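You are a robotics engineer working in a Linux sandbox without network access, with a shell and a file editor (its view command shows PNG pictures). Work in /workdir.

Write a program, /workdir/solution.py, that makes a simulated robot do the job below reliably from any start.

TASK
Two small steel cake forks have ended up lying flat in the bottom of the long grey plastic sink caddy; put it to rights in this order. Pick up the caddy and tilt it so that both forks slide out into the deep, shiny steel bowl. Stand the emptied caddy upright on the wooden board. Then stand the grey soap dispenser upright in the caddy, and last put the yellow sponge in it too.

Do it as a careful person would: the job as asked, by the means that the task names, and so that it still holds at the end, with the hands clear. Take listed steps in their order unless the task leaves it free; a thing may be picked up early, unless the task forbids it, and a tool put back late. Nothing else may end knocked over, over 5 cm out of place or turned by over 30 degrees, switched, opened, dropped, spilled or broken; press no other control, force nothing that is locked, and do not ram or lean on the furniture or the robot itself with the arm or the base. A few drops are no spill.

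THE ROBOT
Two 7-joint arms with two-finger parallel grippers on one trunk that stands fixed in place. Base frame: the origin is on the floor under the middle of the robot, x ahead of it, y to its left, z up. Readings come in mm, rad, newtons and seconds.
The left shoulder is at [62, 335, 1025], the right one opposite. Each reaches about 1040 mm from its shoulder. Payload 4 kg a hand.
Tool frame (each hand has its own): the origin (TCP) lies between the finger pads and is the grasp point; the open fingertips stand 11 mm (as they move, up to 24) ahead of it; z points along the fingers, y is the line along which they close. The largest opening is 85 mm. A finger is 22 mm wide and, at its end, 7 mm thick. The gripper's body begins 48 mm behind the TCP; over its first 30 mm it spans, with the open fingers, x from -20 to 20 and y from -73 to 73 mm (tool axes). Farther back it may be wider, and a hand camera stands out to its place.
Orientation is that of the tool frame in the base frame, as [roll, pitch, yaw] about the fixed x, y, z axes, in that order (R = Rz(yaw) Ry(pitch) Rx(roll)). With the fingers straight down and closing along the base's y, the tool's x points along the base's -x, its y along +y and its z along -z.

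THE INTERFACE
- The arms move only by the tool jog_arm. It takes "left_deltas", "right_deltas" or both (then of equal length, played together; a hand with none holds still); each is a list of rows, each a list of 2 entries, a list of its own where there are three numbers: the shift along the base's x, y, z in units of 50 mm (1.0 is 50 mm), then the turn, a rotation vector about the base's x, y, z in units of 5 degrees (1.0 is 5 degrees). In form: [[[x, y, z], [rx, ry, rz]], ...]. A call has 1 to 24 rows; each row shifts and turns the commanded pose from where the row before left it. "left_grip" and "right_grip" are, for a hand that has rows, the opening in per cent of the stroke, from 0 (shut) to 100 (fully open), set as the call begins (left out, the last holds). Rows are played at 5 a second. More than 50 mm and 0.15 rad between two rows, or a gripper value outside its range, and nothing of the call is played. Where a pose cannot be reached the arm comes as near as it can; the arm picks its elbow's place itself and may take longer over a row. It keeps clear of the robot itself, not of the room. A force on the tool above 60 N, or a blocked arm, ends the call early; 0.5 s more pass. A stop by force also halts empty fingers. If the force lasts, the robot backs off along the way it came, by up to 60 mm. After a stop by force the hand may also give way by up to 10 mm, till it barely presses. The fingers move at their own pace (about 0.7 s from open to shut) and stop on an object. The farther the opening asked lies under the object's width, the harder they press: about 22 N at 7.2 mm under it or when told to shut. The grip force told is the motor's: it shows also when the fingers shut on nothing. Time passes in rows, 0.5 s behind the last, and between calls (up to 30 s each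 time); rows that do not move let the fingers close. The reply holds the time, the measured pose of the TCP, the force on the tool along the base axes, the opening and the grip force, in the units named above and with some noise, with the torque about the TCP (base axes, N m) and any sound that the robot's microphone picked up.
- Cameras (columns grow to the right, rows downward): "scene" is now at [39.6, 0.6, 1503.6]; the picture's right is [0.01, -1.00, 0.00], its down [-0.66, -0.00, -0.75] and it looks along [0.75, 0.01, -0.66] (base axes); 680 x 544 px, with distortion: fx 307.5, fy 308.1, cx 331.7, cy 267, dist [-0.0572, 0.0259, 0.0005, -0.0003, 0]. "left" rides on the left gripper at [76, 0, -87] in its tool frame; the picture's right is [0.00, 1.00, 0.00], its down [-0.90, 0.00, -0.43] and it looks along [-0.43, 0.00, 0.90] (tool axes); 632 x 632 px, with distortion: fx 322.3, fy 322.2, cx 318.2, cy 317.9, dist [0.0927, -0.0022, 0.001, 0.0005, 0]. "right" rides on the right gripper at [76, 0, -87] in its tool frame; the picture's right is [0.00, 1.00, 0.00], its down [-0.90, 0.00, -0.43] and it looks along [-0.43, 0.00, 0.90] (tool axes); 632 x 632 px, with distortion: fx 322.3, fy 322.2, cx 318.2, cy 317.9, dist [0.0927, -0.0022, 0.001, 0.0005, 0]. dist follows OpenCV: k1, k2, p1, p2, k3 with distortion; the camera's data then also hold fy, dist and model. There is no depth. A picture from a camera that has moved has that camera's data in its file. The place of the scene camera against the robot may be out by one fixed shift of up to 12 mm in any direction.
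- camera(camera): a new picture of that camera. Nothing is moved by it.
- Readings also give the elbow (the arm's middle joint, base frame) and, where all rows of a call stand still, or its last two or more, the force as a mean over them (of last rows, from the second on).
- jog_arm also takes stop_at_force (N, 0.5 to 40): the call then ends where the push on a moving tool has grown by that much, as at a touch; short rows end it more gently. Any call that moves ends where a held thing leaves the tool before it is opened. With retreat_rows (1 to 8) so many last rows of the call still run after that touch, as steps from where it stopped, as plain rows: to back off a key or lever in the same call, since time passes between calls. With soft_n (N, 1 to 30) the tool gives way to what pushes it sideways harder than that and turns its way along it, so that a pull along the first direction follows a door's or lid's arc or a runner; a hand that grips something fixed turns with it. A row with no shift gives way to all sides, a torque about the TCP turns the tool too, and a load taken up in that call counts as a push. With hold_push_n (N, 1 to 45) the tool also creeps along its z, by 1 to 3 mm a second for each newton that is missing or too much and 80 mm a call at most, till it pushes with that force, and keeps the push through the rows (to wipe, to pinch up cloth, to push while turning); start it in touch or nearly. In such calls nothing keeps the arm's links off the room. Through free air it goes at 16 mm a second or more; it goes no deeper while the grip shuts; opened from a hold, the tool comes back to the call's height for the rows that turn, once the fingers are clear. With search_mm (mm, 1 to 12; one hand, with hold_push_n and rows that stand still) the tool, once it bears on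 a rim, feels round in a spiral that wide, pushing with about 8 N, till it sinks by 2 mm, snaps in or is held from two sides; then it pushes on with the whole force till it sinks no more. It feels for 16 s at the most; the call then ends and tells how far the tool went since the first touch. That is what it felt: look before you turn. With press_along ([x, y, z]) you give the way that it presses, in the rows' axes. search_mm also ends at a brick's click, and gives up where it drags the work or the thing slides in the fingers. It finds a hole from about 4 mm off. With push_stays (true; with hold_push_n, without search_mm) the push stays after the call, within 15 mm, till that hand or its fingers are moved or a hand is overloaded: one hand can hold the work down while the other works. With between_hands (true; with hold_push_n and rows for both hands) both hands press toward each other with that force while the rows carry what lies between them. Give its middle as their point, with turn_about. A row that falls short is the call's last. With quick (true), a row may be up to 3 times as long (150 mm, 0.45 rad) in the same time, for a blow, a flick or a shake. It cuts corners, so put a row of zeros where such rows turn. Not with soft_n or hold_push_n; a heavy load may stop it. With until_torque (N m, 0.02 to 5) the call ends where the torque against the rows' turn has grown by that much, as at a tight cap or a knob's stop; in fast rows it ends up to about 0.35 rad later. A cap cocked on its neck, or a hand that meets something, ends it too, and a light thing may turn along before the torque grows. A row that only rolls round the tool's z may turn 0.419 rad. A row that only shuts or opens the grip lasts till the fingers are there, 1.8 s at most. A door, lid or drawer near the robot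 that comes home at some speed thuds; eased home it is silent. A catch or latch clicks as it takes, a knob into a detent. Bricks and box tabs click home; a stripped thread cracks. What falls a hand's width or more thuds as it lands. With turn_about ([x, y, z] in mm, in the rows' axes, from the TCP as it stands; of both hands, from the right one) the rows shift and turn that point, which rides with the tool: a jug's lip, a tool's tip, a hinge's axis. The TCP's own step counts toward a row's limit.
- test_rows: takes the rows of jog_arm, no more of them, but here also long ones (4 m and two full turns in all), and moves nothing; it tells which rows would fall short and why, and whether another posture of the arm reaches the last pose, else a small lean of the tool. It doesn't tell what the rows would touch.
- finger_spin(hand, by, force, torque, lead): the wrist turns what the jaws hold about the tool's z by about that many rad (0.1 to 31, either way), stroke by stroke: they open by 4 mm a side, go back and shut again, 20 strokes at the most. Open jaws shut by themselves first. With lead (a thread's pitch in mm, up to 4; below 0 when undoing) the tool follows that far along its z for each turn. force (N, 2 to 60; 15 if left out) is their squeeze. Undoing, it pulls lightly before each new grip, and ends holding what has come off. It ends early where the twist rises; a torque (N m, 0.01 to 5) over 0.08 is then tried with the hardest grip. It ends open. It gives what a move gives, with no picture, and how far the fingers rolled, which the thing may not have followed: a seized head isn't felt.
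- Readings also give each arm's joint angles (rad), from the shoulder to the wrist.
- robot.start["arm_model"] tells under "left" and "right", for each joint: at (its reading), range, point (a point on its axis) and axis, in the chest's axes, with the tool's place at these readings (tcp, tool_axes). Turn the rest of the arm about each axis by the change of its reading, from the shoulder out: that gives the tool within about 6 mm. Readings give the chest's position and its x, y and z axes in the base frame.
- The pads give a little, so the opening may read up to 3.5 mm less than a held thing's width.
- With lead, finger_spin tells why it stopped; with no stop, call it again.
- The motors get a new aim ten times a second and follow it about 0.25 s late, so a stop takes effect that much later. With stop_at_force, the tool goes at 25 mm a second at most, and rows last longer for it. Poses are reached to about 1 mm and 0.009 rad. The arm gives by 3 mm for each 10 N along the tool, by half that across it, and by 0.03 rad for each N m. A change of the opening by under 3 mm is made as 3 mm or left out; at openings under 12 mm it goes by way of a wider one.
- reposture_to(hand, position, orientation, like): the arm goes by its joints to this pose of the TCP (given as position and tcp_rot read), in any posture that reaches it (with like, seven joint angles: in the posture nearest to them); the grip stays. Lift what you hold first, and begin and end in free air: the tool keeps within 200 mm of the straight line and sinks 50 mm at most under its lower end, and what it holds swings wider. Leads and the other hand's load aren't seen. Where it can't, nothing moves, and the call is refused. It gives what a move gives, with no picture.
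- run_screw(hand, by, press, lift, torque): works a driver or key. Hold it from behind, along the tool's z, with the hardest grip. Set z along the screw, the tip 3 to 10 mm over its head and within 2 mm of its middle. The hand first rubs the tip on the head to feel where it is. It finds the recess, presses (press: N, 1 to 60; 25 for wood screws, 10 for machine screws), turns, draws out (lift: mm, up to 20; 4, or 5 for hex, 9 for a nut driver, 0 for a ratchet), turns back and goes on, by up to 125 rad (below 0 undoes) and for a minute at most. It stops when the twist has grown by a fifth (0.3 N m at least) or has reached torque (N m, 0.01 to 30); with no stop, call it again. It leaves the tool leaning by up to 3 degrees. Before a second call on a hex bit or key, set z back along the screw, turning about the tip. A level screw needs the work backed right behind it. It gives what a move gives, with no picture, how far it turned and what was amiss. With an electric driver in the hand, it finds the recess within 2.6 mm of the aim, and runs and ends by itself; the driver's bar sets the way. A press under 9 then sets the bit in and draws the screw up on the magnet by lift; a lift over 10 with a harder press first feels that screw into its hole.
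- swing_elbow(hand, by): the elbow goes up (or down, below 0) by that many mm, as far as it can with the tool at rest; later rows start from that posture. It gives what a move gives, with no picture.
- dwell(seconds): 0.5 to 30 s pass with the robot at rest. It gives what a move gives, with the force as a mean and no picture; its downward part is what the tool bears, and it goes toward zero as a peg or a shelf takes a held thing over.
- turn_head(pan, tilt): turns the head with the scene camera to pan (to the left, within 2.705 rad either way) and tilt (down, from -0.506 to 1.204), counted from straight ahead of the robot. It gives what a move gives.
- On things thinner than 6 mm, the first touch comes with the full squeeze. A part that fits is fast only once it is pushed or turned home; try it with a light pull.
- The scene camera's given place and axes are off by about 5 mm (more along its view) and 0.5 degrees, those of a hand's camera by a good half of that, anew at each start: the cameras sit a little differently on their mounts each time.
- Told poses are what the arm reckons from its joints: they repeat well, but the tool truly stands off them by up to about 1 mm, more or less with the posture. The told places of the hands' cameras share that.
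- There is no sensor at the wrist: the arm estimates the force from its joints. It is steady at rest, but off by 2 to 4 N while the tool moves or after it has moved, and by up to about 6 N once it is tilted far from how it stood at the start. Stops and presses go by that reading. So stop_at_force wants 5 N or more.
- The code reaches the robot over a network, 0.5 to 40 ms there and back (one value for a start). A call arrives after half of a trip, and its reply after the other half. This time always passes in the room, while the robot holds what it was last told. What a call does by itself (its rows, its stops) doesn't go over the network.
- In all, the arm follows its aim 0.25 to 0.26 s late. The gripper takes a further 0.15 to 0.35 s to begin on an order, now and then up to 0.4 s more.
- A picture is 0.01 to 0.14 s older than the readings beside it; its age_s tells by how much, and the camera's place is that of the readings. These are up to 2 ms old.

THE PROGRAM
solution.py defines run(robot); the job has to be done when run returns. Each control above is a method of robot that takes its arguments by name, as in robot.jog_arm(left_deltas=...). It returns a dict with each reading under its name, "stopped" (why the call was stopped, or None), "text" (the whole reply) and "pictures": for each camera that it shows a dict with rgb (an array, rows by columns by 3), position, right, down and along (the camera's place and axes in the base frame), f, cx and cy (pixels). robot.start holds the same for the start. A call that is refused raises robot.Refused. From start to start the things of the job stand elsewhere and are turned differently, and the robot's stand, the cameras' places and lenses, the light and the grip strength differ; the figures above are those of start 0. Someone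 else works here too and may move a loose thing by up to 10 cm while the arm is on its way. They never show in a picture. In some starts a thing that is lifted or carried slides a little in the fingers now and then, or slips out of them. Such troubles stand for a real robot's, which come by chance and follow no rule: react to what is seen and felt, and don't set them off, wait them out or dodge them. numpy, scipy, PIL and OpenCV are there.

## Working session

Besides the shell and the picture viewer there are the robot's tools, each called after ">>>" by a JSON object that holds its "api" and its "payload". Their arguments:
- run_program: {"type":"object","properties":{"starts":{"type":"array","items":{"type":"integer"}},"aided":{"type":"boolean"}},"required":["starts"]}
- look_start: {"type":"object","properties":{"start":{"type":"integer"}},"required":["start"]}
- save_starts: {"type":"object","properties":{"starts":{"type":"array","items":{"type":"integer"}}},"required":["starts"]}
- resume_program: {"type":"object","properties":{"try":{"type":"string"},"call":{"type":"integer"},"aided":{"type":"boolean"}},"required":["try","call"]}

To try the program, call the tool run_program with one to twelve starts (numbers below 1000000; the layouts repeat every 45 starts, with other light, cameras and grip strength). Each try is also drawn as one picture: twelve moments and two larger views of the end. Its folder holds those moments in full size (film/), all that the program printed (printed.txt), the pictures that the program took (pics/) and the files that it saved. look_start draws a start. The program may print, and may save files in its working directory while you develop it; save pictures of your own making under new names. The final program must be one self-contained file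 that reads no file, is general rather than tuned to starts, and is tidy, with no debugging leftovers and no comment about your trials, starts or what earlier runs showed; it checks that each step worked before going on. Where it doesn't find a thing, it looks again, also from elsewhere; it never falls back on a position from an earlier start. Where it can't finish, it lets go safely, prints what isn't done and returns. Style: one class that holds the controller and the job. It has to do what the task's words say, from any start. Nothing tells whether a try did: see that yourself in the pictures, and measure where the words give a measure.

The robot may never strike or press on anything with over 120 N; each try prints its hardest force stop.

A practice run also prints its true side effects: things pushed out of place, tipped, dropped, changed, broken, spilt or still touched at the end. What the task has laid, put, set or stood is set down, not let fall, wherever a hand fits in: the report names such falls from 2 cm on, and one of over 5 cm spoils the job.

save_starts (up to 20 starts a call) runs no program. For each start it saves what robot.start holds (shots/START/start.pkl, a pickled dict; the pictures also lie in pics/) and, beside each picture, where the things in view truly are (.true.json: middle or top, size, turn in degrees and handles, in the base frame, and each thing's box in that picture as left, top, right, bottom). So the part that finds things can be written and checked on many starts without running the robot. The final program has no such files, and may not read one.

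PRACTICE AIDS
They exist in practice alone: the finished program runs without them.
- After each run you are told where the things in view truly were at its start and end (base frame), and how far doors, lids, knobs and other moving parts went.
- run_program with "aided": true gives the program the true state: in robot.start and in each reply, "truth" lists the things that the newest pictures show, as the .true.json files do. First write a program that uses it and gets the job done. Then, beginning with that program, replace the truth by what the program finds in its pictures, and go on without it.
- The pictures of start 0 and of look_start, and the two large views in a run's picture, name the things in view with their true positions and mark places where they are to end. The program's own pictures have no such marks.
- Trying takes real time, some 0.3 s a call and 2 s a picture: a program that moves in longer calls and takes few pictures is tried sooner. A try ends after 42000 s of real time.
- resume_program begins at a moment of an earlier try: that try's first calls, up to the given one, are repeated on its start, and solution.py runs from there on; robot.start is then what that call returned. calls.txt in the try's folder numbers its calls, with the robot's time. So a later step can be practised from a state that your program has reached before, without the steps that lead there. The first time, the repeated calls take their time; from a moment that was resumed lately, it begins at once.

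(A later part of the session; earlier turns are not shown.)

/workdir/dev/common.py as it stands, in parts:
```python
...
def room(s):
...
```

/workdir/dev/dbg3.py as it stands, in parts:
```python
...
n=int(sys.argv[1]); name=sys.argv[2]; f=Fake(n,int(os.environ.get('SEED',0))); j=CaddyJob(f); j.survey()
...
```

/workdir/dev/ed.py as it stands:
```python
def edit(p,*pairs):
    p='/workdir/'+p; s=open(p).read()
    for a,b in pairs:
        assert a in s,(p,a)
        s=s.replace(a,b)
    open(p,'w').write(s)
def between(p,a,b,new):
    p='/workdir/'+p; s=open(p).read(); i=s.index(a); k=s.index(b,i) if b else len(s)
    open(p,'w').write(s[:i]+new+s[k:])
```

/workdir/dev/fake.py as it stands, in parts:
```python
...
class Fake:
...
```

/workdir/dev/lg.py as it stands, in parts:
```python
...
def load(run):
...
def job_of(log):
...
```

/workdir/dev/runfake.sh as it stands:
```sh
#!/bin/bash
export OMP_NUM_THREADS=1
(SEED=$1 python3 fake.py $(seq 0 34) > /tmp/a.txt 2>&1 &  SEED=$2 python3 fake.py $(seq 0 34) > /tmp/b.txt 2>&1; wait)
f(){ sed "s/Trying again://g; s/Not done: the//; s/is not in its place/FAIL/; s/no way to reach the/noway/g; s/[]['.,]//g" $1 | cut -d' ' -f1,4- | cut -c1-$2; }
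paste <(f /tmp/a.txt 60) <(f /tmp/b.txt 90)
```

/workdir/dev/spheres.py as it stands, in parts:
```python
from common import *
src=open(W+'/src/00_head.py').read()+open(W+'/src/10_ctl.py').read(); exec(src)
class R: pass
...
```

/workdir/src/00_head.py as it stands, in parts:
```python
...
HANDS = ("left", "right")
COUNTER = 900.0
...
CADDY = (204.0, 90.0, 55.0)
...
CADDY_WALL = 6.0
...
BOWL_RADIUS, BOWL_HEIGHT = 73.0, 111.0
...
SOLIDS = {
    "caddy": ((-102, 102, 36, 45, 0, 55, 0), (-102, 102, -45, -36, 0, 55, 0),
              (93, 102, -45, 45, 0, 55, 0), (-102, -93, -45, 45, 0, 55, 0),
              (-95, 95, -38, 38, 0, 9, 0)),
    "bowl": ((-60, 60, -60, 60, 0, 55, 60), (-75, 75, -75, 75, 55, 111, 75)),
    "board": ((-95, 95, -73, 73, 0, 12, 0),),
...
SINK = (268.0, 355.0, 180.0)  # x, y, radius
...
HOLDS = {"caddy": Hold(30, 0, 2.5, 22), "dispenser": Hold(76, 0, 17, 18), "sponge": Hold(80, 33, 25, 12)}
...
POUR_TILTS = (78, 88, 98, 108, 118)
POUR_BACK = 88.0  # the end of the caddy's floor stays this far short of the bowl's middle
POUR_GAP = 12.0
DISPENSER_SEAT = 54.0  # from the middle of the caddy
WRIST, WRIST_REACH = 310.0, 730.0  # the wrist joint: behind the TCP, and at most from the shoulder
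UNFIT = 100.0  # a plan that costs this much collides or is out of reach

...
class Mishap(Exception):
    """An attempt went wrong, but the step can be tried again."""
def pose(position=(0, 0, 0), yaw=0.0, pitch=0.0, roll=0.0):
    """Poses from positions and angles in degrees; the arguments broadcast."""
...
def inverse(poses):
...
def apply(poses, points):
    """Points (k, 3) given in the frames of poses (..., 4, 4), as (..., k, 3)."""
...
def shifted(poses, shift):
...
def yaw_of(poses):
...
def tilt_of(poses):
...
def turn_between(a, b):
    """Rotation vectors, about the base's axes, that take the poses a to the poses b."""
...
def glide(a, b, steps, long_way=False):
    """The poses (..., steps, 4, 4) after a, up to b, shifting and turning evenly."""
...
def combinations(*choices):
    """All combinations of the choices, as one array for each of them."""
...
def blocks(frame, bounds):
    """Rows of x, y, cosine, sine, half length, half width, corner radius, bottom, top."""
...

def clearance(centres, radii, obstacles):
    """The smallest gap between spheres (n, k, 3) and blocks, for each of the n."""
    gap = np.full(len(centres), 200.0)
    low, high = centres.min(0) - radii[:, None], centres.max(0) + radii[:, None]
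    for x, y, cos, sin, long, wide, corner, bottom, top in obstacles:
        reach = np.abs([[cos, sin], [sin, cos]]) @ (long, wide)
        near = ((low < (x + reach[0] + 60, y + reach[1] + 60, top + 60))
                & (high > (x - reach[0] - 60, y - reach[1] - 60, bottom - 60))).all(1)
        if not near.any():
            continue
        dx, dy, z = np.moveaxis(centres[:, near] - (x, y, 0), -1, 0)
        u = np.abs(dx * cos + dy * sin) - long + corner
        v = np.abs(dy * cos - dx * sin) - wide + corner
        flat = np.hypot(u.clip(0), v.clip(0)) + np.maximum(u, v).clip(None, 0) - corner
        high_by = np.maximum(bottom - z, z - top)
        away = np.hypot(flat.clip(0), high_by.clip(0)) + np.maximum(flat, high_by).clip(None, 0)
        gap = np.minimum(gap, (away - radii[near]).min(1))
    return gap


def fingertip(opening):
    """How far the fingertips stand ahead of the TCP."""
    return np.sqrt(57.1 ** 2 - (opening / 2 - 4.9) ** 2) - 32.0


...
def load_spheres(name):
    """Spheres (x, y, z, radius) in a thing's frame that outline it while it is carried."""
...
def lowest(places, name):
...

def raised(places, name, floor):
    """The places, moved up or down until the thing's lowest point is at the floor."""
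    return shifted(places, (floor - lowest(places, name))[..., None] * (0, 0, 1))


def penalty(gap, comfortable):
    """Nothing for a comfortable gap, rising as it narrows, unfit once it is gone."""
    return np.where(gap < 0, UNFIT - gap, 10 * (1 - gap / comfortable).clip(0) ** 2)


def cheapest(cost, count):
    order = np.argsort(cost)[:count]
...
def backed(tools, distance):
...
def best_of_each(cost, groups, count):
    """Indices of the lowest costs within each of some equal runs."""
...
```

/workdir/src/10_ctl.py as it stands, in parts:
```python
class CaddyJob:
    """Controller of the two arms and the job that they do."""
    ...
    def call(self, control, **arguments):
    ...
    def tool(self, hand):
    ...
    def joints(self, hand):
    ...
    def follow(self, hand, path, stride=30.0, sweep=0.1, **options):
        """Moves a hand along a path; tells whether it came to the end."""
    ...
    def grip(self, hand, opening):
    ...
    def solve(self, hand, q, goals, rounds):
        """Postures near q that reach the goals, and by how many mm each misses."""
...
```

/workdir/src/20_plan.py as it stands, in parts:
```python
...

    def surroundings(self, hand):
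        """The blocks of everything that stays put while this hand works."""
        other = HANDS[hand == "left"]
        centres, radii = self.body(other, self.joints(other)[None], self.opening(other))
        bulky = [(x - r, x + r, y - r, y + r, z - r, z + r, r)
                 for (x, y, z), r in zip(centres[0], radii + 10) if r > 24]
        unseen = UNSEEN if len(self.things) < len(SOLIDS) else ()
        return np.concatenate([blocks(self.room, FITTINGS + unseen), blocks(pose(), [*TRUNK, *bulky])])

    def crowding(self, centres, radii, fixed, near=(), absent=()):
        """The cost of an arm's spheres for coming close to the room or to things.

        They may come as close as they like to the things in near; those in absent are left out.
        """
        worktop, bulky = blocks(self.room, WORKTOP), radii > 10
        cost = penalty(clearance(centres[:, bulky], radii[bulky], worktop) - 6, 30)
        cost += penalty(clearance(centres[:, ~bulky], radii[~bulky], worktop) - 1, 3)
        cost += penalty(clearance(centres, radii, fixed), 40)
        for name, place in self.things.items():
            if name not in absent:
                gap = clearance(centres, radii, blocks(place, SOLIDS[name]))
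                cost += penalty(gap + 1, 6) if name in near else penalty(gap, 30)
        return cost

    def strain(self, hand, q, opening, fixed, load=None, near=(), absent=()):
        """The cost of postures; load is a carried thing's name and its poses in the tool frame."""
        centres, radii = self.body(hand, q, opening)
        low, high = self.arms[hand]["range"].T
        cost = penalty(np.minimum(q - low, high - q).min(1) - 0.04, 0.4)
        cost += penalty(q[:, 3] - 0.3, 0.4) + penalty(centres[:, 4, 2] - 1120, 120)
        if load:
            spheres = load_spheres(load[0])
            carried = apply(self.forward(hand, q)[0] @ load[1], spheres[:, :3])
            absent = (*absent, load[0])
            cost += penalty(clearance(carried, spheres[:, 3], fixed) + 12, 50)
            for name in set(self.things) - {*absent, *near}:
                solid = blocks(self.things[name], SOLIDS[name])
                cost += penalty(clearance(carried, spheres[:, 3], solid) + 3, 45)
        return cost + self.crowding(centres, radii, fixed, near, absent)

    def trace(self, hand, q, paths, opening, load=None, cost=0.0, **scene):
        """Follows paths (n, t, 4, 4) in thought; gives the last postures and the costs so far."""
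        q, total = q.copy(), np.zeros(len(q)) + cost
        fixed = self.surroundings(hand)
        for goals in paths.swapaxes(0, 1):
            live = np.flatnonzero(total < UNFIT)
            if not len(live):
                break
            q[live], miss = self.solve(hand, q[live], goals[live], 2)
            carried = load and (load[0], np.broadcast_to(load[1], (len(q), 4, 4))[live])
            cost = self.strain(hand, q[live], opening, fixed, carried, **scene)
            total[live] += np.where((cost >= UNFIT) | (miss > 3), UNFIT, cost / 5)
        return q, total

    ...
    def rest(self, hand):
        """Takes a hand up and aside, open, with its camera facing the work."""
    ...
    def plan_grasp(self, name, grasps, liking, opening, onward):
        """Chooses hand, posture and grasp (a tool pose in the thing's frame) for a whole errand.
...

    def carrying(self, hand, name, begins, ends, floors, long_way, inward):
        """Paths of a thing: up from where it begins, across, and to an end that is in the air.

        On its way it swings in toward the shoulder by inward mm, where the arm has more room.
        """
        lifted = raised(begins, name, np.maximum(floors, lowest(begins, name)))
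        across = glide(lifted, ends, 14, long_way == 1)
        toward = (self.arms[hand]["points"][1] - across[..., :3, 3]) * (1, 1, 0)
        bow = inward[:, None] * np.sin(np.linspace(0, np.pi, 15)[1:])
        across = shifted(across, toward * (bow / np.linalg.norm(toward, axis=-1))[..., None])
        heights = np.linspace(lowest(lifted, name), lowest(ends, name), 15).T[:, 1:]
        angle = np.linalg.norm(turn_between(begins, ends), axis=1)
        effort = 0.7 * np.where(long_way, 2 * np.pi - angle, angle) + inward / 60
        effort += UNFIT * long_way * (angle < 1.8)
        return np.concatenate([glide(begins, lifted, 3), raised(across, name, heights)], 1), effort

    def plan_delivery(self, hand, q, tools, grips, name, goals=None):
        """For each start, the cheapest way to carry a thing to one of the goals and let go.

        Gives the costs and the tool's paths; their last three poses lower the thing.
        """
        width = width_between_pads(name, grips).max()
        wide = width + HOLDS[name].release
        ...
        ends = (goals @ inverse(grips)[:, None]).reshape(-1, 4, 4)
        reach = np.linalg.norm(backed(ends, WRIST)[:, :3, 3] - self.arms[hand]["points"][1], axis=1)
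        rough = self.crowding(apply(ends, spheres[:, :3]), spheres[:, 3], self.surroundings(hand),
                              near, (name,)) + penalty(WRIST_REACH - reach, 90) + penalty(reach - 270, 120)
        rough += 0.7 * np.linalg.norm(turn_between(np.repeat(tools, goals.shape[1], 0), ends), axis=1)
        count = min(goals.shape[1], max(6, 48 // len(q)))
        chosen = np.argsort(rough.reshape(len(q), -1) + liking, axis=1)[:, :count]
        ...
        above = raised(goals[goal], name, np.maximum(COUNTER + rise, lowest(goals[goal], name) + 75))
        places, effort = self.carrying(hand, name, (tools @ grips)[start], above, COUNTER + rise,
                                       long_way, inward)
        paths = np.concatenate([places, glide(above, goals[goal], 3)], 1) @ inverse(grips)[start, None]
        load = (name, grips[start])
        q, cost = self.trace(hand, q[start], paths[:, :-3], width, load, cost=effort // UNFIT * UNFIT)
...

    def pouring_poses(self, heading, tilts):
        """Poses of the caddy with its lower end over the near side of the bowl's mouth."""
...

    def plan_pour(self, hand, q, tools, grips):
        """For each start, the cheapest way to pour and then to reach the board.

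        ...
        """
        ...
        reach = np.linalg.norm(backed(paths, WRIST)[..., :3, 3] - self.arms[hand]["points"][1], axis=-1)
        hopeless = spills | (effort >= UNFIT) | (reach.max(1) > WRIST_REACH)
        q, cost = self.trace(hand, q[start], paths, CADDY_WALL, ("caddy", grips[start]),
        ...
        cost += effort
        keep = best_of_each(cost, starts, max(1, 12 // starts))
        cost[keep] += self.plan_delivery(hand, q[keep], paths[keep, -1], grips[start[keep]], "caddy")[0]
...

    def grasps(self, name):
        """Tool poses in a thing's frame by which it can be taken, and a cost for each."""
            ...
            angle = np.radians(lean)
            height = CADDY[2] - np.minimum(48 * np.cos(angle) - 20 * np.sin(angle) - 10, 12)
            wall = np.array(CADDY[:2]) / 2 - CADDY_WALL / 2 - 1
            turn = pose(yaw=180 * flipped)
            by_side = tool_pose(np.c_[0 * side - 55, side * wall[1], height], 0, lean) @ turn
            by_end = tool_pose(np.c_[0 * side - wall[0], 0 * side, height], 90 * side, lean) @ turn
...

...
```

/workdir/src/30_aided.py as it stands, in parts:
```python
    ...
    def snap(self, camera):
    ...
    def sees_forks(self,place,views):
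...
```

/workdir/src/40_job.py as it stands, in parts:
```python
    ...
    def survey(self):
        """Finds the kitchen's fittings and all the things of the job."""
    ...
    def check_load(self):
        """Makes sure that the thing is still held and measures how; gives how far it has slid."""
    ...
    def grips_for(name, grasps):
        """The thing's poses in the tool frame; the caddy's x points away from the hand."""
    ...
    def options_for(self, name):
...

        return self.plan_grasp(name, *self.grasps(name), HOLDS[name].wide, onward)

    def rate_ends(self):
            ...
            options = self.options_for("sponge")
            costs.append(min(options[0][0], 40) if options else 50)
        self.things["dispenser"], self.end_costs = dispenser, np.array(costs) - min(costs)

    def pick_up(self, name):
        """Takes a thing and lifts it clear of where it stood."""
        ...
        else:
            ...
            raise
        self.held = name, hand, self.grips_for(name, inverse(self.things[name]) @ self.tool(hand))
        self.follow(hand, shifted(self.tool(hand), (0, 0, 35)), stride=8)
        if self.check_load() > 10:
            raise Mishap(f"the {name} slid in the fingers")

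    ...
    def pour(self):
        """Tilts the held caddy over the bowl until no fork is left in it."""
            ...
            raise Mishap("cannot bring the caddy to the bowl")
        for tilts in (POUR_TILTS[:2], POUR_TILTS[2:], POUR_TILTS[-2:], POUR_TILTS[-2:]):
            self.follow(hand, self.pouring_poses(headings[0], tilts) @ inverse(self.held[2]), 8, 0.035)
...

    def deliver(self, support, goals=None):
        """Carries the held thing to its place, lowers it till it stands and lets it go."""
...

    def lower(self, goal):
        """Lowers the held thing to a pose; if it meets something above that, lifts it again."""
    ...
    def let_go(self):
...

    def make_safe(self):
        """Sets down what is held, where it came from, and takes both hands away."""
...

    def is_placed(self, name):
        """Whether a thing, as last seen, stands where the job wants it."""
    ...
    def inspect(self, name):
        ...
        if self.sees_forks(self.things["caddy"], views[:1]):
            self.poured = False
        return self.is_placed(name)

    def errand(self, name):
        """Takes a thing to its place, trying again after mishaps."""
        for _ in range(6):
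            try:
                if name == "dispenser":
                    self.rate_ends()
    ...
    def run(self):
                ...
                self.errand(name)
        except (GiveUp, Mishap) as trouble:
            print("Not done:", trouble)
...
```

View /workdir/pics/z.png

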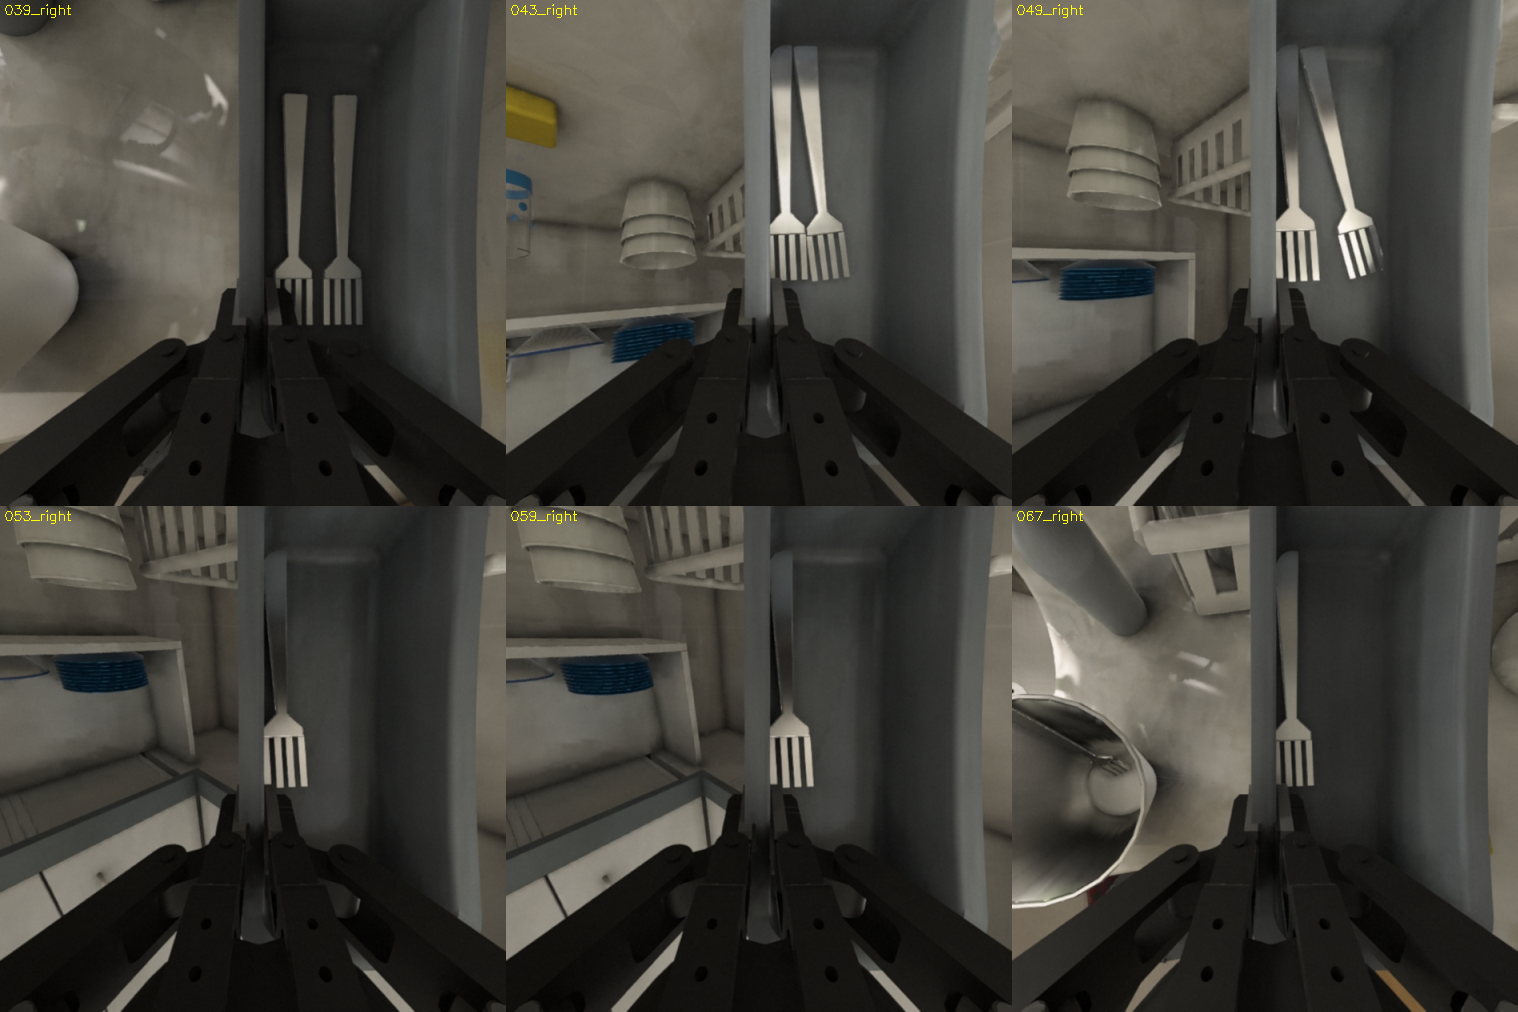

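```bash
cd /workdir/dev && cat dbg3.py; head -20 ../runs/009_start2/printed.txt ../runs/009_start15/printed.txt; cat > dbg4.py <<'E'
from lg import *
log,notes=load(sys.argv[1]); j=job_of(log)
i=[i for i,n in sorted(notes.items()) if n['held']][0]; n=notes[i]
j.state=n['state']; j.room=n['room']; j.things=n['things']; name,h,grip=n['held']
print(h,j.joints(h).round(2),{k:(inverse(j.room)@v)[:2,3].round() for k,v in j.things.items()},yaw_of(inverse(j.room)@j.things['caddy']),inverse(grip)[:3,3].round())
print(j.arms[h]['range'].T)
old=j.trace
def trace(hand,q,paths,opening,load=None,cost=0.0,**scene):
    q0=q.copy(); total=np.zeros(len(q))+cost; fixed=j.surroundings(hand); out=[]
    print('trace',paths.shape,'hopeless',(total>=UNFIT).sum())
    for t,goals in enumerate(paths.swapaxes(0,1)):
        live=np.flatnonzero(total<UNFIT)
        if not len(live): break
        q0[live],miss=j.solve(hand,q0[live],goals[live],2)
        carried = load and (load[0], np.broadcast_to(load[1], (len(q), 4, 4))[live])
        c=j.strain(hand,q0[live],opening,fixed,carried,**scene); c0=j.strain(hand,q0[live],opening,fixed,None,**{**scene,'absent':('caddy',)})
        low,high=j.arms[hand]['range'].T
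        lim=(np.minimum(q0[live]-low,high-q0[live]).min(1)<.04)|(q0[live][:,3]<.3)
        out.append(f"{t}:m{(miss>3).sum()},l{lim.sum()},a{((c0>=UNFIT)&~lim).sum()},c{((c>=UNFIT)&(c0<UNFIT)).sum()}/{len(live)}")
        total[live]+=np.where((c>=UNFIT)|(miss>3),UNFIT,c/5)
    print(' '.join(out)); return q0,total
j.trace=trace
print(j.plan_pour(h,j.joints(h)[None],j.tool(h)[None],grip[None])[0])
E
python3 dbg4.py 009_start2; python3 dbg4.py 009_start15
```

```text
from fake import *
n=int(sys.argv[1]); name=sys.argv[2]; f=Fake(n,int(os.environ.get('SEED',0))); j=CaddyJob(f); j.survey()
for k in HOLDS:
    if k==name: break
    j.errand(k)
print({k:(v[:3,3].round(),yaw_of(v).round()) for k,v in j.things.items()})
old=j.trace
def trace(hand,q,paths,opening,load=None,cost=0.,**k):
    live=[int((np.zeros(len(q))+cost<UNFIT).sum())]; qq=q; c=cost
    for t in range(paths.shape[1]):
        qq,c=old(hand,qq,paths[:,t:t+1],opening,load,c,**k); live.append(int((c<UNFIT).sum()))
    print(hand,load and load[0],k,live,np.sort(c)[:3].round()); return qq,c
j.trace=trace
if name=='dispenser': j.trace=old; j.rate_ends(); print(j.end_costs); j.trace=trace
print(len(j.options_for(name)))
==> ../runs/009_start2/printed.txt <==
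grasp caddy right 21 [55. 41. 43.] 155.0
Trying again: no way to the bowl.
 down 28.8
Not done: cannot set the caddy down
Traceback (most recent call last):
  File "solution.py", line 1001, in run
    try: job.run()
         ~~~~~~~^^
  File "solution.py", line 981, in run
    self.make_safe()
    ~~~~~~~~~~~~~~^^
  File "solution.py", line 932, in make_safe
    self.deliver(None, (origin @ pose(yaw=np.arange(0, 360, 15)), 0, ()))
    ~~~~~~~~~~~~^^^^^^^^^^^^^^^^^^^^^^^^^^^^^^^^^^^^^^^^^^^^^^^^^^^^^^^^^
  File "solution.py", line 898, in deliver
    raise Mishap(f"cannot set the {name} down")

==> ../runs/009_start15/printed.txt <==
grasp caddy right 36 [98. -0. 45.] 135.0
Trying again: no way to the bowl.
 down 14.8
  load caddy [-2.  8. 13.] tilt 12.0 5 w 10.8
Not done: cannot set the caddy down
Traceback (most recent call last):
  File "solution.py", line 1001, in run
    try: job.run()
         ~~~~~~~^^
  File "solution.py", line 981, in run
    self.make_safe()
    ~~~~~~~~~~~~~~^^
  File "solution.py", line 932, in make_safe
    self.deliver(None, (origin @ pose(yaw=np.arange(0, 360, 15)), 0, ()))
    ~~~~~~~~~~~~^^^^^^^^^^^^^^^^^^^^^^^^^^^^^^^^^^^^^^^^^^^^^^^^^^^^^^^^^
  File "solution.py", line 898, in deliver
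right [ 0.24  0.92 -0.12  0.72 -0.13  1.14  0.58] {'caddy': array([112., -56.]), 'bowl': array([109., 114.]), 'board': array([-171., -124.]), 'sponge': array([   3., -240.]), 'dispenser': array([454., 124.])} -177.0 [-54. -41.  46.]
[[-3.05433 -2.19911 -3.05433  0.03491 -3.05433 -2.04204 -3.05433]
 [ 3.05433  2.19911  3.05433  2.53073  3.05433  2.04204  3.05433]]
trace (96, 21, 4, 4) hopeless 80
0:m0,l0,a0,c0/16 1:m0,l0,a0,c0/16 2:m0,l16,a0,c0/16
trace (864, 17, 4, 4) hopeless 0
0:m864,l864,a0,c0/864
trace (864, 3, 4, 4) hopeless 864

trace (864, 6, 4, 4) hopeless 864

[203.34747013]
right [ 0.13  1.03  0.04  0.67 -0.5   0.77  0.69] {'caddy': array([ 126., -164.]), 'bowl': array([158.,  49.]), 'board': array([-180., -121.]), 'sponge': array([   3., -240.]), 'dispenser': array([447., 209.])} -103.00000000000001 [-99.   1.  48.]
[[-3.05433 -2.19911 -3.05433  0.03491 -3.05433 -2.04204 -3.05433]
 [ 3.05433  2.19911  3.05433  2.53073  3.05433  2.04204  3.05433]]
trace (96, 21, 4, 4) hopeless 84
0:m0,l0,a0,c0/12 1:m0,l0,a0,c0/12 2:m0,l12,a0,c0/12
trace (864, 17, 4, 4) hopeless 0
0:m864,l312,a0,c336/864
trace (864, 3, 4, 4) hopeless 864

trace (864, 6, 4, 4) hopeless 864

[203.65934517]
```

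```bash
cd /workdir/dev && cat > /tmp/e1.py <<'E'
import sys; sys.path.insert(0,'/workdir/dev')
from ed import *
import re
edit('src/00_head.py',
('UNFIT = 100.0 ','UNFIT = 1000.0 '),
('WRIST, WRIST_REACH = 310.0, 730.0  # the wrist joint: behind the TCP, and at most from the shoulder',
 'WRIST = 310.0  # the wrist joint lies this far behind the TCP\nEASY_REACH, FULL_REACH = 690.0, 730.0  # from the shoulder to the wrist'),
('''def penalty(gap, comfortable):
    """Nothing for a comfortable gap, rising as it narrows, unfit once it is gone."""
    return np.where(gap < 0, UNFIT - gap, 10 * (1 - gap / comfortable).clip(0) ** 2)


''',''),
('''def penalty''','''def penalty''') if 0 else ('''def raised(''','''def solid(name, place):
    """The blocks that a thing fills, also when it lies on its side."""
    if tilt_of(place) < 20:
        return blocks(place, SOLIDS[name])
    spheres = load_spheres(name)
    return blocks(pose(), around(apply(place, spheres[:, :3]), spheres[:, 3]))


def raised('''),
('''def clearance(''','''def around(centres, radii):
    return [(x - r, x + r, y - r, y + r, z - r, z + r, r) for (x, y, z), r in zip(centres, radii)]


def clearance('''),
)
edit('src/10_ctl.py',('WRIST_REACH','FULL_REACH'))
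s=open('/workdir/src/20_plan.py').read()
s=s.replace('penalty(','self.penalty(').replace('WRIST_REACH','FULL_REACH'); open('/workdir/src/20_plan.py','w').write(s)
edit('src/20_plan.py',
('''    def surroundings(self, hand):''','''    def penalty(self, gap, comfortable):
        """Nothing for a comfortable gap, rising as it narrows, unfit once it is gone.

        A plan that was made before a grasp has to hold after it, so then a little less will do.
        """
        tight = (1 - gap / comfortable).clip(0)
        return np.where(tight > (1.15 if self.held else 1), UNFIT - gap, 10 * tight ** 2 + 12 * tight ** 8)

    def surroundings(self, hand):'''),
('''        bulky = [(x - r, x + r, y - r, y + r, z - r, z + r, r)
                 for (x, y, z), r in zip(centres[0], radii + 10) if r > 24]
''','''        bulky = around(centres[0, radii > 14], radii[radii > 14] + 10)
'''),
('clearance(centres, radii, blocks(place, SOLIDS[name]))','clearance(centres, radii, solid(name, place))'),
('''                solid = blocks(self.things[name], SOLIDS[name])
                cost += self.penalty(clearance(carried, spheres[:, 3], solid) + 3, 45)''',
'''                gap = clearance(carried, spheres[:, 3], solid(name, self.things[name]))
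                cost += self.penalty(gap + 3, 45)'''),
)
between('src/20_plan.py','    def carrying(','    def plan_delivery(','''    def carrying(self, hand, name, tools, grips, ends, floors, long_way, inward):
        """Paths of a tool that take a thing up, across, and to an end that is in the air.

        On its way it swings in toward the shoulder by inward mm, where the arm has more room.
        """
        begins = tools @ grips
        lifted = raised(begins, name, np.maximum(floors, lowest(begins, name)))
        across = glide(lifted, ends, 14, long_way == 1)
        toward = (self.arms[hand]["points"][1] - across[..., :3, 3]) * (1, 1, 0)
        bow = inward[:, None] * np.sin(np.linspace(0, np.pi, 15)[1:])
        across = shifted(across, toward * (bow / np.linalg.norm(toward, axis=-1))[..., None])
        heights = np.linspace(lowest(lifted, name), lowest(ends, name), 15).T[:, 1:]
        places = np.concatenate([begins[:, None], glide(begins, lifted, 3), raised(across, name, heights)], 1)
        angle = np.linalg.norm(turn_between(begins, ends), axis=1)
        effort = 0.7 * np.where(long_way, 2 * np.pi - angle, angle) + inward / 60
        effort += UNFIT * long_way * (angle < 1.8)
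        return self.drawn_in(hand, places @ inverse(grips)[:, None])[:, 1:], effort

    def reach(self, hand, tools):
        """From the shoulder to the wrist, for poses of the tool."""
        return backed(tools, WRIST)[..., :3, 3] - self.arms[hand]["points"][1]

    def drawn_in(self, hand, paths):
        """Paths of a tool, moved toward the shoulder where they stretch the arm between their ends."""
        reach = self.reach(hand, paths)
        ends = np.linalg.norm(reach[:, [0, -1]], axis=-1).T
        most = np.linspace(*ends, paths.shape[1]).T.clip(EASY_REACH)
        share = np.sqrt((most ** 2 - reach[..., 2] ** 2).clip(0) / (reach[..., :2] ** 2).sum(-1))
        return shifted(paths, reach * (1, 1, 0) * (share.clip(None, 1) - 1)[..., None])

''')
edit('src/20_plan.py',
('''        reach = np.linalg.norm(backed(ends, WRIST)[:, :3, 3] - self.arms[hand]["points"][1], axis=1)
''','''        reach = np.linalg.norm(self.reach(hand, ends), axis=1)
'''),
('''                              near, (name,)) + self.penalty(FULL_REACH - reach, 90) + self.penalty(reach - 270, 120)
''','''                              near, (name,))
        rough += self.penalty(FULL_REACH - reach, 90) + self.penalty(reach - 270, 120)
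'''),
('''        places, effort = self.carrying(hand, name, (tools @ grips)[start], above, COUNTER + rise,
                                       long_way, inward)
        paths = np.concatenate([places, glide(above, goals[goal], 3)], 1) @ inverse(grips)[start, None]
''','''        paths, effort = self.carrying(hand, name, tools[start], grips[start], above, COUNTER + rise,
                                      long_way, inward)
        paths = np.concatenate([paths, glide(above, goals[goal], 3) @ inverse(grips)[start, None]], 1)
'''),
)
between('src/20_plan.py','    def pouring_poses(','        keep = best_of_each(cost, starts, max','''    def pouring_poses(self, heading, tilts, cant=0.0):
        """Poses of the caddy with its lower end over the near side of the bowl's mouth.

        With a cant it also leans sideways by that many degrees.
        """
        bowl = self.things["bowl"][:3, 3]
        hinge = pose(bowl, np.asarray(heading, float)[..., None]) @ pose((-POUR_BACK, 0, 0), roll=cant)
        places = hinge @ pose(pitch=tilts) @ pose((CADDY_WALL - CADDY[0] / 2, 0, -CADDY_WALL))
        return raised(places, "caddy", bowl[2] + BOWL_HEIGHT + POUR_GAP)

    def plan_pour(self, hand, q, tools, grips):
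        """For each start, the cheapest way to pour and then to reach the board.

        Gives the costs, the tool's paths to the start of the pour and the pour's headings.
        """
        starts = len(q)
        start, heading, rise, long_way, inward = combinations(
            range(starts), range(0, 360, 15), (70, BOWL_HEIGHT + 20), (0, 1), (0, 120)).astype(int)
        pours = self.pouring_poses(heading, POUR_TILTS)
        paths, effort = self.carrying(hand, "caddy", tools[start], grips[start], pours[:, 0],
                                      COUNTER + rise, long_way, inward)
        steepest = np.maximum(POUR_TILTS[0], tilt_of(tools @ grips)[start]) + 3
        spills = tilt_of(paths @ grips[start, None]).max(1) > steepest
        paths = np.concatenate([paths, pours[:, 1:] @ inverse(grips)[start, None]], 1)
        too_far = np.linalg.norm(self.reach(hand, paths), axis=-1).max(1) > FULL_REACH
        q, cost = self.trace(hand, q[start], paths, CADDY_WALL, ("caddy", grips[start]),
                             UNFIT * (spills | too_far | (effort >= UNFIT)))
        cost += effort
''')
edit('src/20_plan.py',
('''            height = CADDY[2] - np.minimum(48 * np.cos(angle) - 20 * np.sin(angle) - 10, 12)
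''','''            height = CADDY[2] - np.minimum(48 * np.cos(angle) - 20 * np.sin(angle) - 12, 12)
            along = FORK_ROOM - 24 * np.sin(angle) - 11 * np.cos(angle)
'''),
('np.c_[0 * side - 55, side * wall[1], height]','np.c_[along, side * wall[1], height]'),
)
edit('src/00_head.py',('POUR_GAP = 12.0\n','POUR_GAP = 12.0\nFORK_ROOM = -42.0  # a fork that stands in the far end reaches to here; the fingers stay behind it\n'))
E
python3 /tmp/e1.py && grep -n "reach" ../src/10_ctl.py
```

```text
59:            if reply["stopped"] or "out of reach" in reply["text"]:
103:        """Postures near q that reach the goals, and by how many mm each misses."""
```

```bash
cd /workdir/dev && cat > /tmp/e2.py <<'E'
import sys; sys.path.insert(0,'/workdir/dev')
from ed import *
edit('src/10_ctl.py',("        self.poured = False\n","        self.poured = False\n        self.mishaps = 0\n"))
edit('src/40_job.py',
('''        return self.plan_grasp(name, *self.grasps(name), HOLDS[name].wide, onward)
''','''        grasps, liking = self.grasps(name)
        variety = self.random.uniform(0, 4 * self.mishaps, len(liking))
        return self.plan_grasp(name, grasps, liking + variety, HOLDS[name].wide, onward)
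'''),
('costs.append(min(options[0][0], 40) if options else 50)','costs.append(min(options[0][0], 70) if options else 100)'),
('''        self.held = name, hand, self.grips_for(name, inverse(self.things[name]) @ self.tool(hand))
''','''        self.held = name, hand, self.grips_for(name, inverse(self.things[name]) @ self.tool(hand))
        self.things[name] = self.tool(hand) @ self.held[2]
'''),
)
between('src/40_job.py','        for tilts in (POUR_TILTS[:2]','    def deliver(','''        self.tilt(headings[0], POUR_TILTS[:2])
        self.tilt(headings[0], POUR_TILTS[2:])
        away_from_fingers = 1 if inverse(self.held[2])[1, 3] > 0 else -1
        for cant in (20, 10, -15, 0):
            place = self.tool(hand) @ self.held[2]
            self.poured = tilt_of(place) > 105 and not self.sees_forks(place, [self.snap(hand)])
            if self.poured:
                return
            self.tilt(headings[0], SHAKE_TILTS, cant * away_from_fingers * np.hanning(len(SHAKE_TILTS)) ** 0.3)
        raise Mishap("the forks stay in the caddy")

    def tilt(self, heading, tilts, cants=0.0):
        """Takes the held caddy through some tilts over the bowl, if there is room for that."""
        _, hand, grip = self.held
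        path = self.pouring_poses(heading, tilts, cants) @ inverse(grip)
        if self.trace(hand, self.joints(hand)[None], path[None], CADDY_WALL, ("caddy", grip))[1][0] < UNFIT:
            self.follow(hand, path, stride=8, sweep=0.035)
            self.call("dwell", seconds=0.7)
            self.check_load()

''')
between('src/40_job.py','    def make_safe(','    def is_placed(','''    def put_back(self):
        """Sets the held thing down where it came from, or else on the counter nearby."""
        name, hand, grip = self.held
        origin = self.things[name]
        offset = (self.tool(hand) @ grip - origin)[:3, 3]
        if np.linalg.norm(offset) < 60 and (offset[2] < 6 or self.lower(origin)):
            return self.let_go()
        x, y, yaw = combinations(range(-120, 121, 60), range(-120, 121, 60), range(0, 360, 30))
        places = pose(np.c_[x, y, 0 * x + COUNTER] + origin[:3, 3] * (1, 1, 0), yaw_of(origin) + yaw)
        feet = apply(inverse(self.room) @ places, load_spheres(name)[:, :3])
        self.deliver(None, (places, np.hypot(x, y) / 20 + UNFIT * ~on_counter(feet, 30).all(1), ()))

    def make_safe(self):
        """Sets down what is held and takes both hands away."""
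        try:
            if self.held:
                self.put_back()
        except Mishap:
            if self.held:
                name, hand, grip = self.held
                drop = lowest(self.tool(hand) @ grip, name) - COUNTER
                self.follow(hand, shifted(self.tool(hand), (0, 0, -drop)), stride=5, stop_at_force=7)
                self.let_go()
        for hand in HANDS:
            self.rest(hand)

''')
edit('src/40_job.py',
('''        for _ in range(6):
            try:
                if name''','''        for self.mishaps in range(8):
            try:
                if name'''),
('except (GiveUp, Mishap) as trouble','except GiveUp as trouble'))
edit('src/00_head.py',('POUR_BACK = 88.0','SHAKE_TILTS = (118, 105, 90, 75, 90, 105, 118, 128, 118)\nPOUR_BACK = 88.0'),
('''def fingertip(''','''def on_counter(points, margin):
    """Whether points, given in the kitchen's frame, lie over the counter and not over the sink."""
    x, y = points[..., 0], points[..., 1]
    return (np.maximum(x, -y) > margin) & (np.hypot(x - SINK[0], y - SINK[1]) > SINK[2] + margin)


def fingertip('''))
E
python3 /tmp/e2.py && time ./runfake.sh 0 1
```

```text
0 41 36 l19 l3 l11 	0 21 57 r13 l3 r22  noway sponge
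1 24 26 r22 r6 r6 	1 16 14 r18 r6 r10 
2 3 57 r19 l2 r24 	2 32 88 r26 l3 r20 
3 29 30 r15 r8 r11 	3 13 26 r19 r13  sponge FAIL  noway sponge
4 14 28 r19 r7 r6 	4 5 11 r20 r5 r19 
5 28 18 r25 l5 r19 	5 15 25 r18 r35 r6 
6 24 33 r17 r4 r8 	6 38 33 r18 r4 r6 
7 28 25 r17 l3 l28 	7 28 33 r17 l2 r5 
8 18 117 r26 l3 r17 	8 16 64 r19 l3 r5 
9 29 23 l16 l2 r7 	9 59 200   caddy FAIL  noway caddy
10 3 13 l17 l3 r24 	10 43 38 r20 l2 r4 
11 3 57 r16 l2 r24 	11 8 28 l18 l2 r15 
12 44 39 r17 l3 l15 	12 9 52 r25 l4 r21 
13 27 32 r22 l4 l24 	13 18 57 r20 l4 r12 
14 24 33 r15 r5 r6 	14 19 29 r16 r10 r7 
15 20 74 r35 l3 r7 	15 18 20 l16 l3 r7 
16 33 57 r14 r4 r8 	16 29 33 r18 r3 r6 
17 24 10 r19 r6 r6 	17 17 24 r29 r4 r5 
18 35 7 l16 l2 l27 	18 59 200   caddy FAIL  noway caddy
19 3 6 l18 l20 l36 r25  the forks stay in the caddy	19 16 12 l18 l5 r19  noway sponge
20 41 35 l19 l3 l22 	20 28 57 r17 l2 r12 
21 33 21 l16 l18 l4 l17  the forks stay in the caddy	21 15 23 l17 l3 r25 
22 24 62 r31 r4 r6 	22 23 57 r25 r5 r6 
23 43 42 r17 l3 l14 	23 58 33 r17 l2  sponge FAIL  noway sponge
24 27 33 r15 r6 r7 	24 26 52 r14 r4 r8 
25 25 23 r19 r5 r12 	25 33 34 r19 r5 r7 
26 31 25 r19 l3 l11 	26 6 10 r24 l6 r15 
27 31 7 r19 l6 l21 	27 7 36 r35 l2 r16  noway sponge
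28 18 30 l27 l3 r13 	28 34 33 r19 l3 r6  noway sponge
29 -3 57 r14 r5 r16 	29 24 48 r14 r4 r7 
30 16 2 r16 r14 r5 	30 3 33 r19 r3 r21 
31 18 23 r14 r7 r8 	31 8 57 r18 r4 r12 
32 18 21 r28 r11 r7 	32 18 33 r22 r6 r9 
33 40 67 r29 l3 l18 	33 27 23 r33 l27 l6 r17  noway sponge  the forks stay in the caddy
34 24 28 r34 r4 r8 	34 18 26 r21 r7 r6 
real	4m19.521s
user	8m17.663s
sys	0m1.572s
```

```bash
cd /workdir/dev && export OMP_NUM_THREADS=1; cat topview.py | head -40; python3 - <<'E'
from common import *
import json
j=json.load(open(W+'/shots/0/pics/000_scene.true.json'))
print([t['name'] for t in j['things']])
E
ls ../runs/009_start3/pics | grep png | tr '\n' ' '
```

```text
from plantest import *
ims=[]
for s in map(int,sys.argv[1:]):
    j=setup(s); im=np.full((560,560,3),255,np.uint8)
    f=lambda p:(int(280-(p[1]+150)*.42),int(520-p[0]*.42))
    def draw(B,c):
        for x,y,co,si,l,w,r,b,t in B:
            if b>1300: continue
            a=np.linspace(0,2*np.pi,40,endpoint=False)+.01
            P=np.c_[np.sign(np.cos(a))*(l-r)+r*np.cos(a),np.sign(np.sin(a))*(w-r)+r*np.sin(a)]@np.array([[co,si],[-si,co]])+(x,y)
            cv2.polylines(im,[np.array([f(p) for p in P])],True,c)
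    draw(blocks(j.room,WORKTOP),(180,180,180)); draw(blocks(j.room,FITTINGS),(0,0,0)); draw(blocks(pose(),TRUNK),(0,0,0))
    cv2.circle(im,f(apply(j.room,[(*SINK[:2],0)])[0]),int(180*.42),(150,150,150))
    for k,p in j.things.items(): draw(blocks(p,SOLIDS[k]),{'caddy':(200,0,0),'bowl':(0,150,0),'board':(0,120,255),'sponge':(0,200,200),'dispenser':(0,0,255)}[k])
    for h in HANDS: cv2.circle(im,f(j.arms[h]['points'][1]),5,(0,0,255),-1)
    cv2.putText(im,str(s),(5,20),0,.7,(0,0,0)); ims.append(im)
while len(ims)%3: ims.append(ims[0]*0)
cv2.imwrite(W+'/pics/z.png',np.vstack([np.hstack(ims[i:i+3]) for i in range(0,len(ims),3)]))
['sink caddy', 'small steel mixing bowl', 'cake fork', 'cake fork', 'sandwich board', 'washing-up liquid dispenser', 'sink caddy', 'dish sponge']
000_left.png 000_right.png 000_scene.png 012_scene.png 013_left.png 014_right.png 016_right.png 021_right.png 025_right.png 032_right.png 035_right.png 040_right.png 044_right.png 045_scene.png 046_left.png 047_right.png 050_right.png 054_right.png 055_right.png 059_right.png 060_scene.png 061_left.png 062_right.png 072_right.png 077_scene.png 078_left.png 079_right.png 086_right.png 089_right.png 094_right.png 098_right.png 099_scene.png 100_left.png 101_right.png 113_right.png 117_scene.png 118_left.png 119_right.png 125_right.png 127_right.png 132_right.png 134_right.png 135_scene.png 136_left.png 137_right.png 148_right.png 152_scene.png 153_left.png 154_right.png 
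```

```bash
cd /workdir/dev && export OMP_NUM_THREADS=1; cat > dbg5.py <<'E'
from fake import *
n=int(sys.argv[1]); f=Fake(n,int(os.environ.get('SEED',0))); j=CaddyJob(f); j.survey()
j.pick_up('caddy')
old=j.tilt
def tilt(heading,tilts,cants=0.):
    _,hand,grip=j.held; path=j.pouring_poses(heading,tilts,cants)@inverse(grip); q=j.joints(hand)[None]
    print('tilt',tilts,q.round(2))
    for p in path:
        q,m=j.solve(hand,q,p[None],2); print('  ',q.round(2),m.round(1),j.strain(hand,q,6,j.surroundings(hand),('caddy',grip)).round())
    old(heading,tilts,cants)
j.tilt=tilt
j.pour()
E
python3 dbg5.py 19 2>&1 | head -14; python3 dbg5.py 21 2>&1 | head -14
```

```text
grasp caddy left 18 [-65. -41.  43.] 145.0
tilt (78, 88) [[ 0.15  0.67  0.08  0.69  2.62 -1.18  0.5 ]]
   [[ 0.14  0.66  0.04  0.71  2.64 -1.18  0.72]] [0.] [4.]
   [[-0.01  0.5  -0.1   1.12  2.45 -0.87  1.  ]] [2.7] [5.]
tilt (98, 108, 118) [[-0.    0.51 -0.09  1.12  2.45 -0.88  1.  ]]
   [[-0.22  0.44 -0.29  1.4   2.13 -0.69  1.4 ]] [3.1] [4.]
   [[-0.46  0.45 -0.52  1.61  1.72 -0.64  1.91]] [2.2] [4.]
   [[-0.63  0.53 -0.66  1.79  1.36 -0.73  2.39]] [1.] [5.]
tilt (118, 105, 90, 75, 90, 105, 118, 128, 118) [[-0.    0.51 -0.09  1.12  2.45 -0.88  1.  ]]
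   [[-0.51  0.39 -0.57  1.71  1.63 -0.49  2.  ]] [102.4] [23.]
   [[-0.42  0.37 -0.57  1.65  1.78 -0.48  1.97]] [0.2] [5.]
   [[ 0.13  0.31 -0.09  1.41  2.67 -0.51  0.98]] [37.7] [4.]
   [[ 0.41  0.49  0.13  0.97  2.96 -0.93  0.64]] [7.9] [14.]
   [[ 0.14  0.3  -0.12  1.44  2.63 -0.47  1.06]] [9.2] [3.]
grasp caddy left 16 [65. 41. 43.] 145.0
tilt (78, 88) [[ 0.2   0.61  0.14  0.81  2.59 -1.15  0.53]]
   [[ 0.18  0.58  0.09  0.86  2.6  -1.13  0.75]] [0.] [3.]
   [[ 0.04  0.44 -0.04  1.23  2.39 -0.85  1.04]] [2.3] [4.]
tilt (98, 108, 118) [[ 0.05  0.44 -0.03  1.22  2.39 -0.85  1.04]]
   [[-0.17  0.37 -0.22  1.49  2.04 -0.7   1.46]] [3.2] [4.]
   [[-0.38  0.38 -0.4   1.7   1.62 -0.69  1.97]] [1.5] [5.]
   [[-0.52  0.44 -0.48  1.88  1.29 -0.84  2.41]] [1.7] [5.]
tilt (118, 105, 90, 75, 90, 105, 118, 128, 118) [[ 0.05  0.44 -0.03  1.22  2.39 -0.85  1.04]]
   [[-0.4   0.32 -0.42  1.78  1.54 -0.55  2.04]] [104.2] [20.]
   [[-0.33  0.29 -0.44  1.73  1.66 -0.53  2.03]] [0.2] [5.]
   [[ 0.13  0.25 -0.11  1.51  2.61 -0.45  1.03]] [38.6] [3.]
   [[ 0.46  0.42  0.13  1.07  3.02 -0.89  0.59]] [7.] [27.]
   [[ 0.16  0.25 -0.13  1.51  2.63 -0.44  1.06]] [10.5] [3.]
```

```bash
cd /workdir/dev && python3 - <<'E'
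from ed import *
edit('src/20_plan.py',('goals[live], 2)','goals[live], 3)'))
edit('src/00_head.py',('SHAKE_TILTS = (118, 105, 90, 75, 90, 105, 118, 128, 118)','SHAKE_TILTS = (118, 108, 98, 88, 78, 88, 98, 108, 118, 128, 118)'))
E
cd .. && python3 dev/mont.py 3 0.8 runs/009_start3/pics/{021,025,125}_right.png runs/009_start22/pics/02*_right.png runs/009_start7/pics/{017_right,022_left}.png
```

```text
(no output)
```

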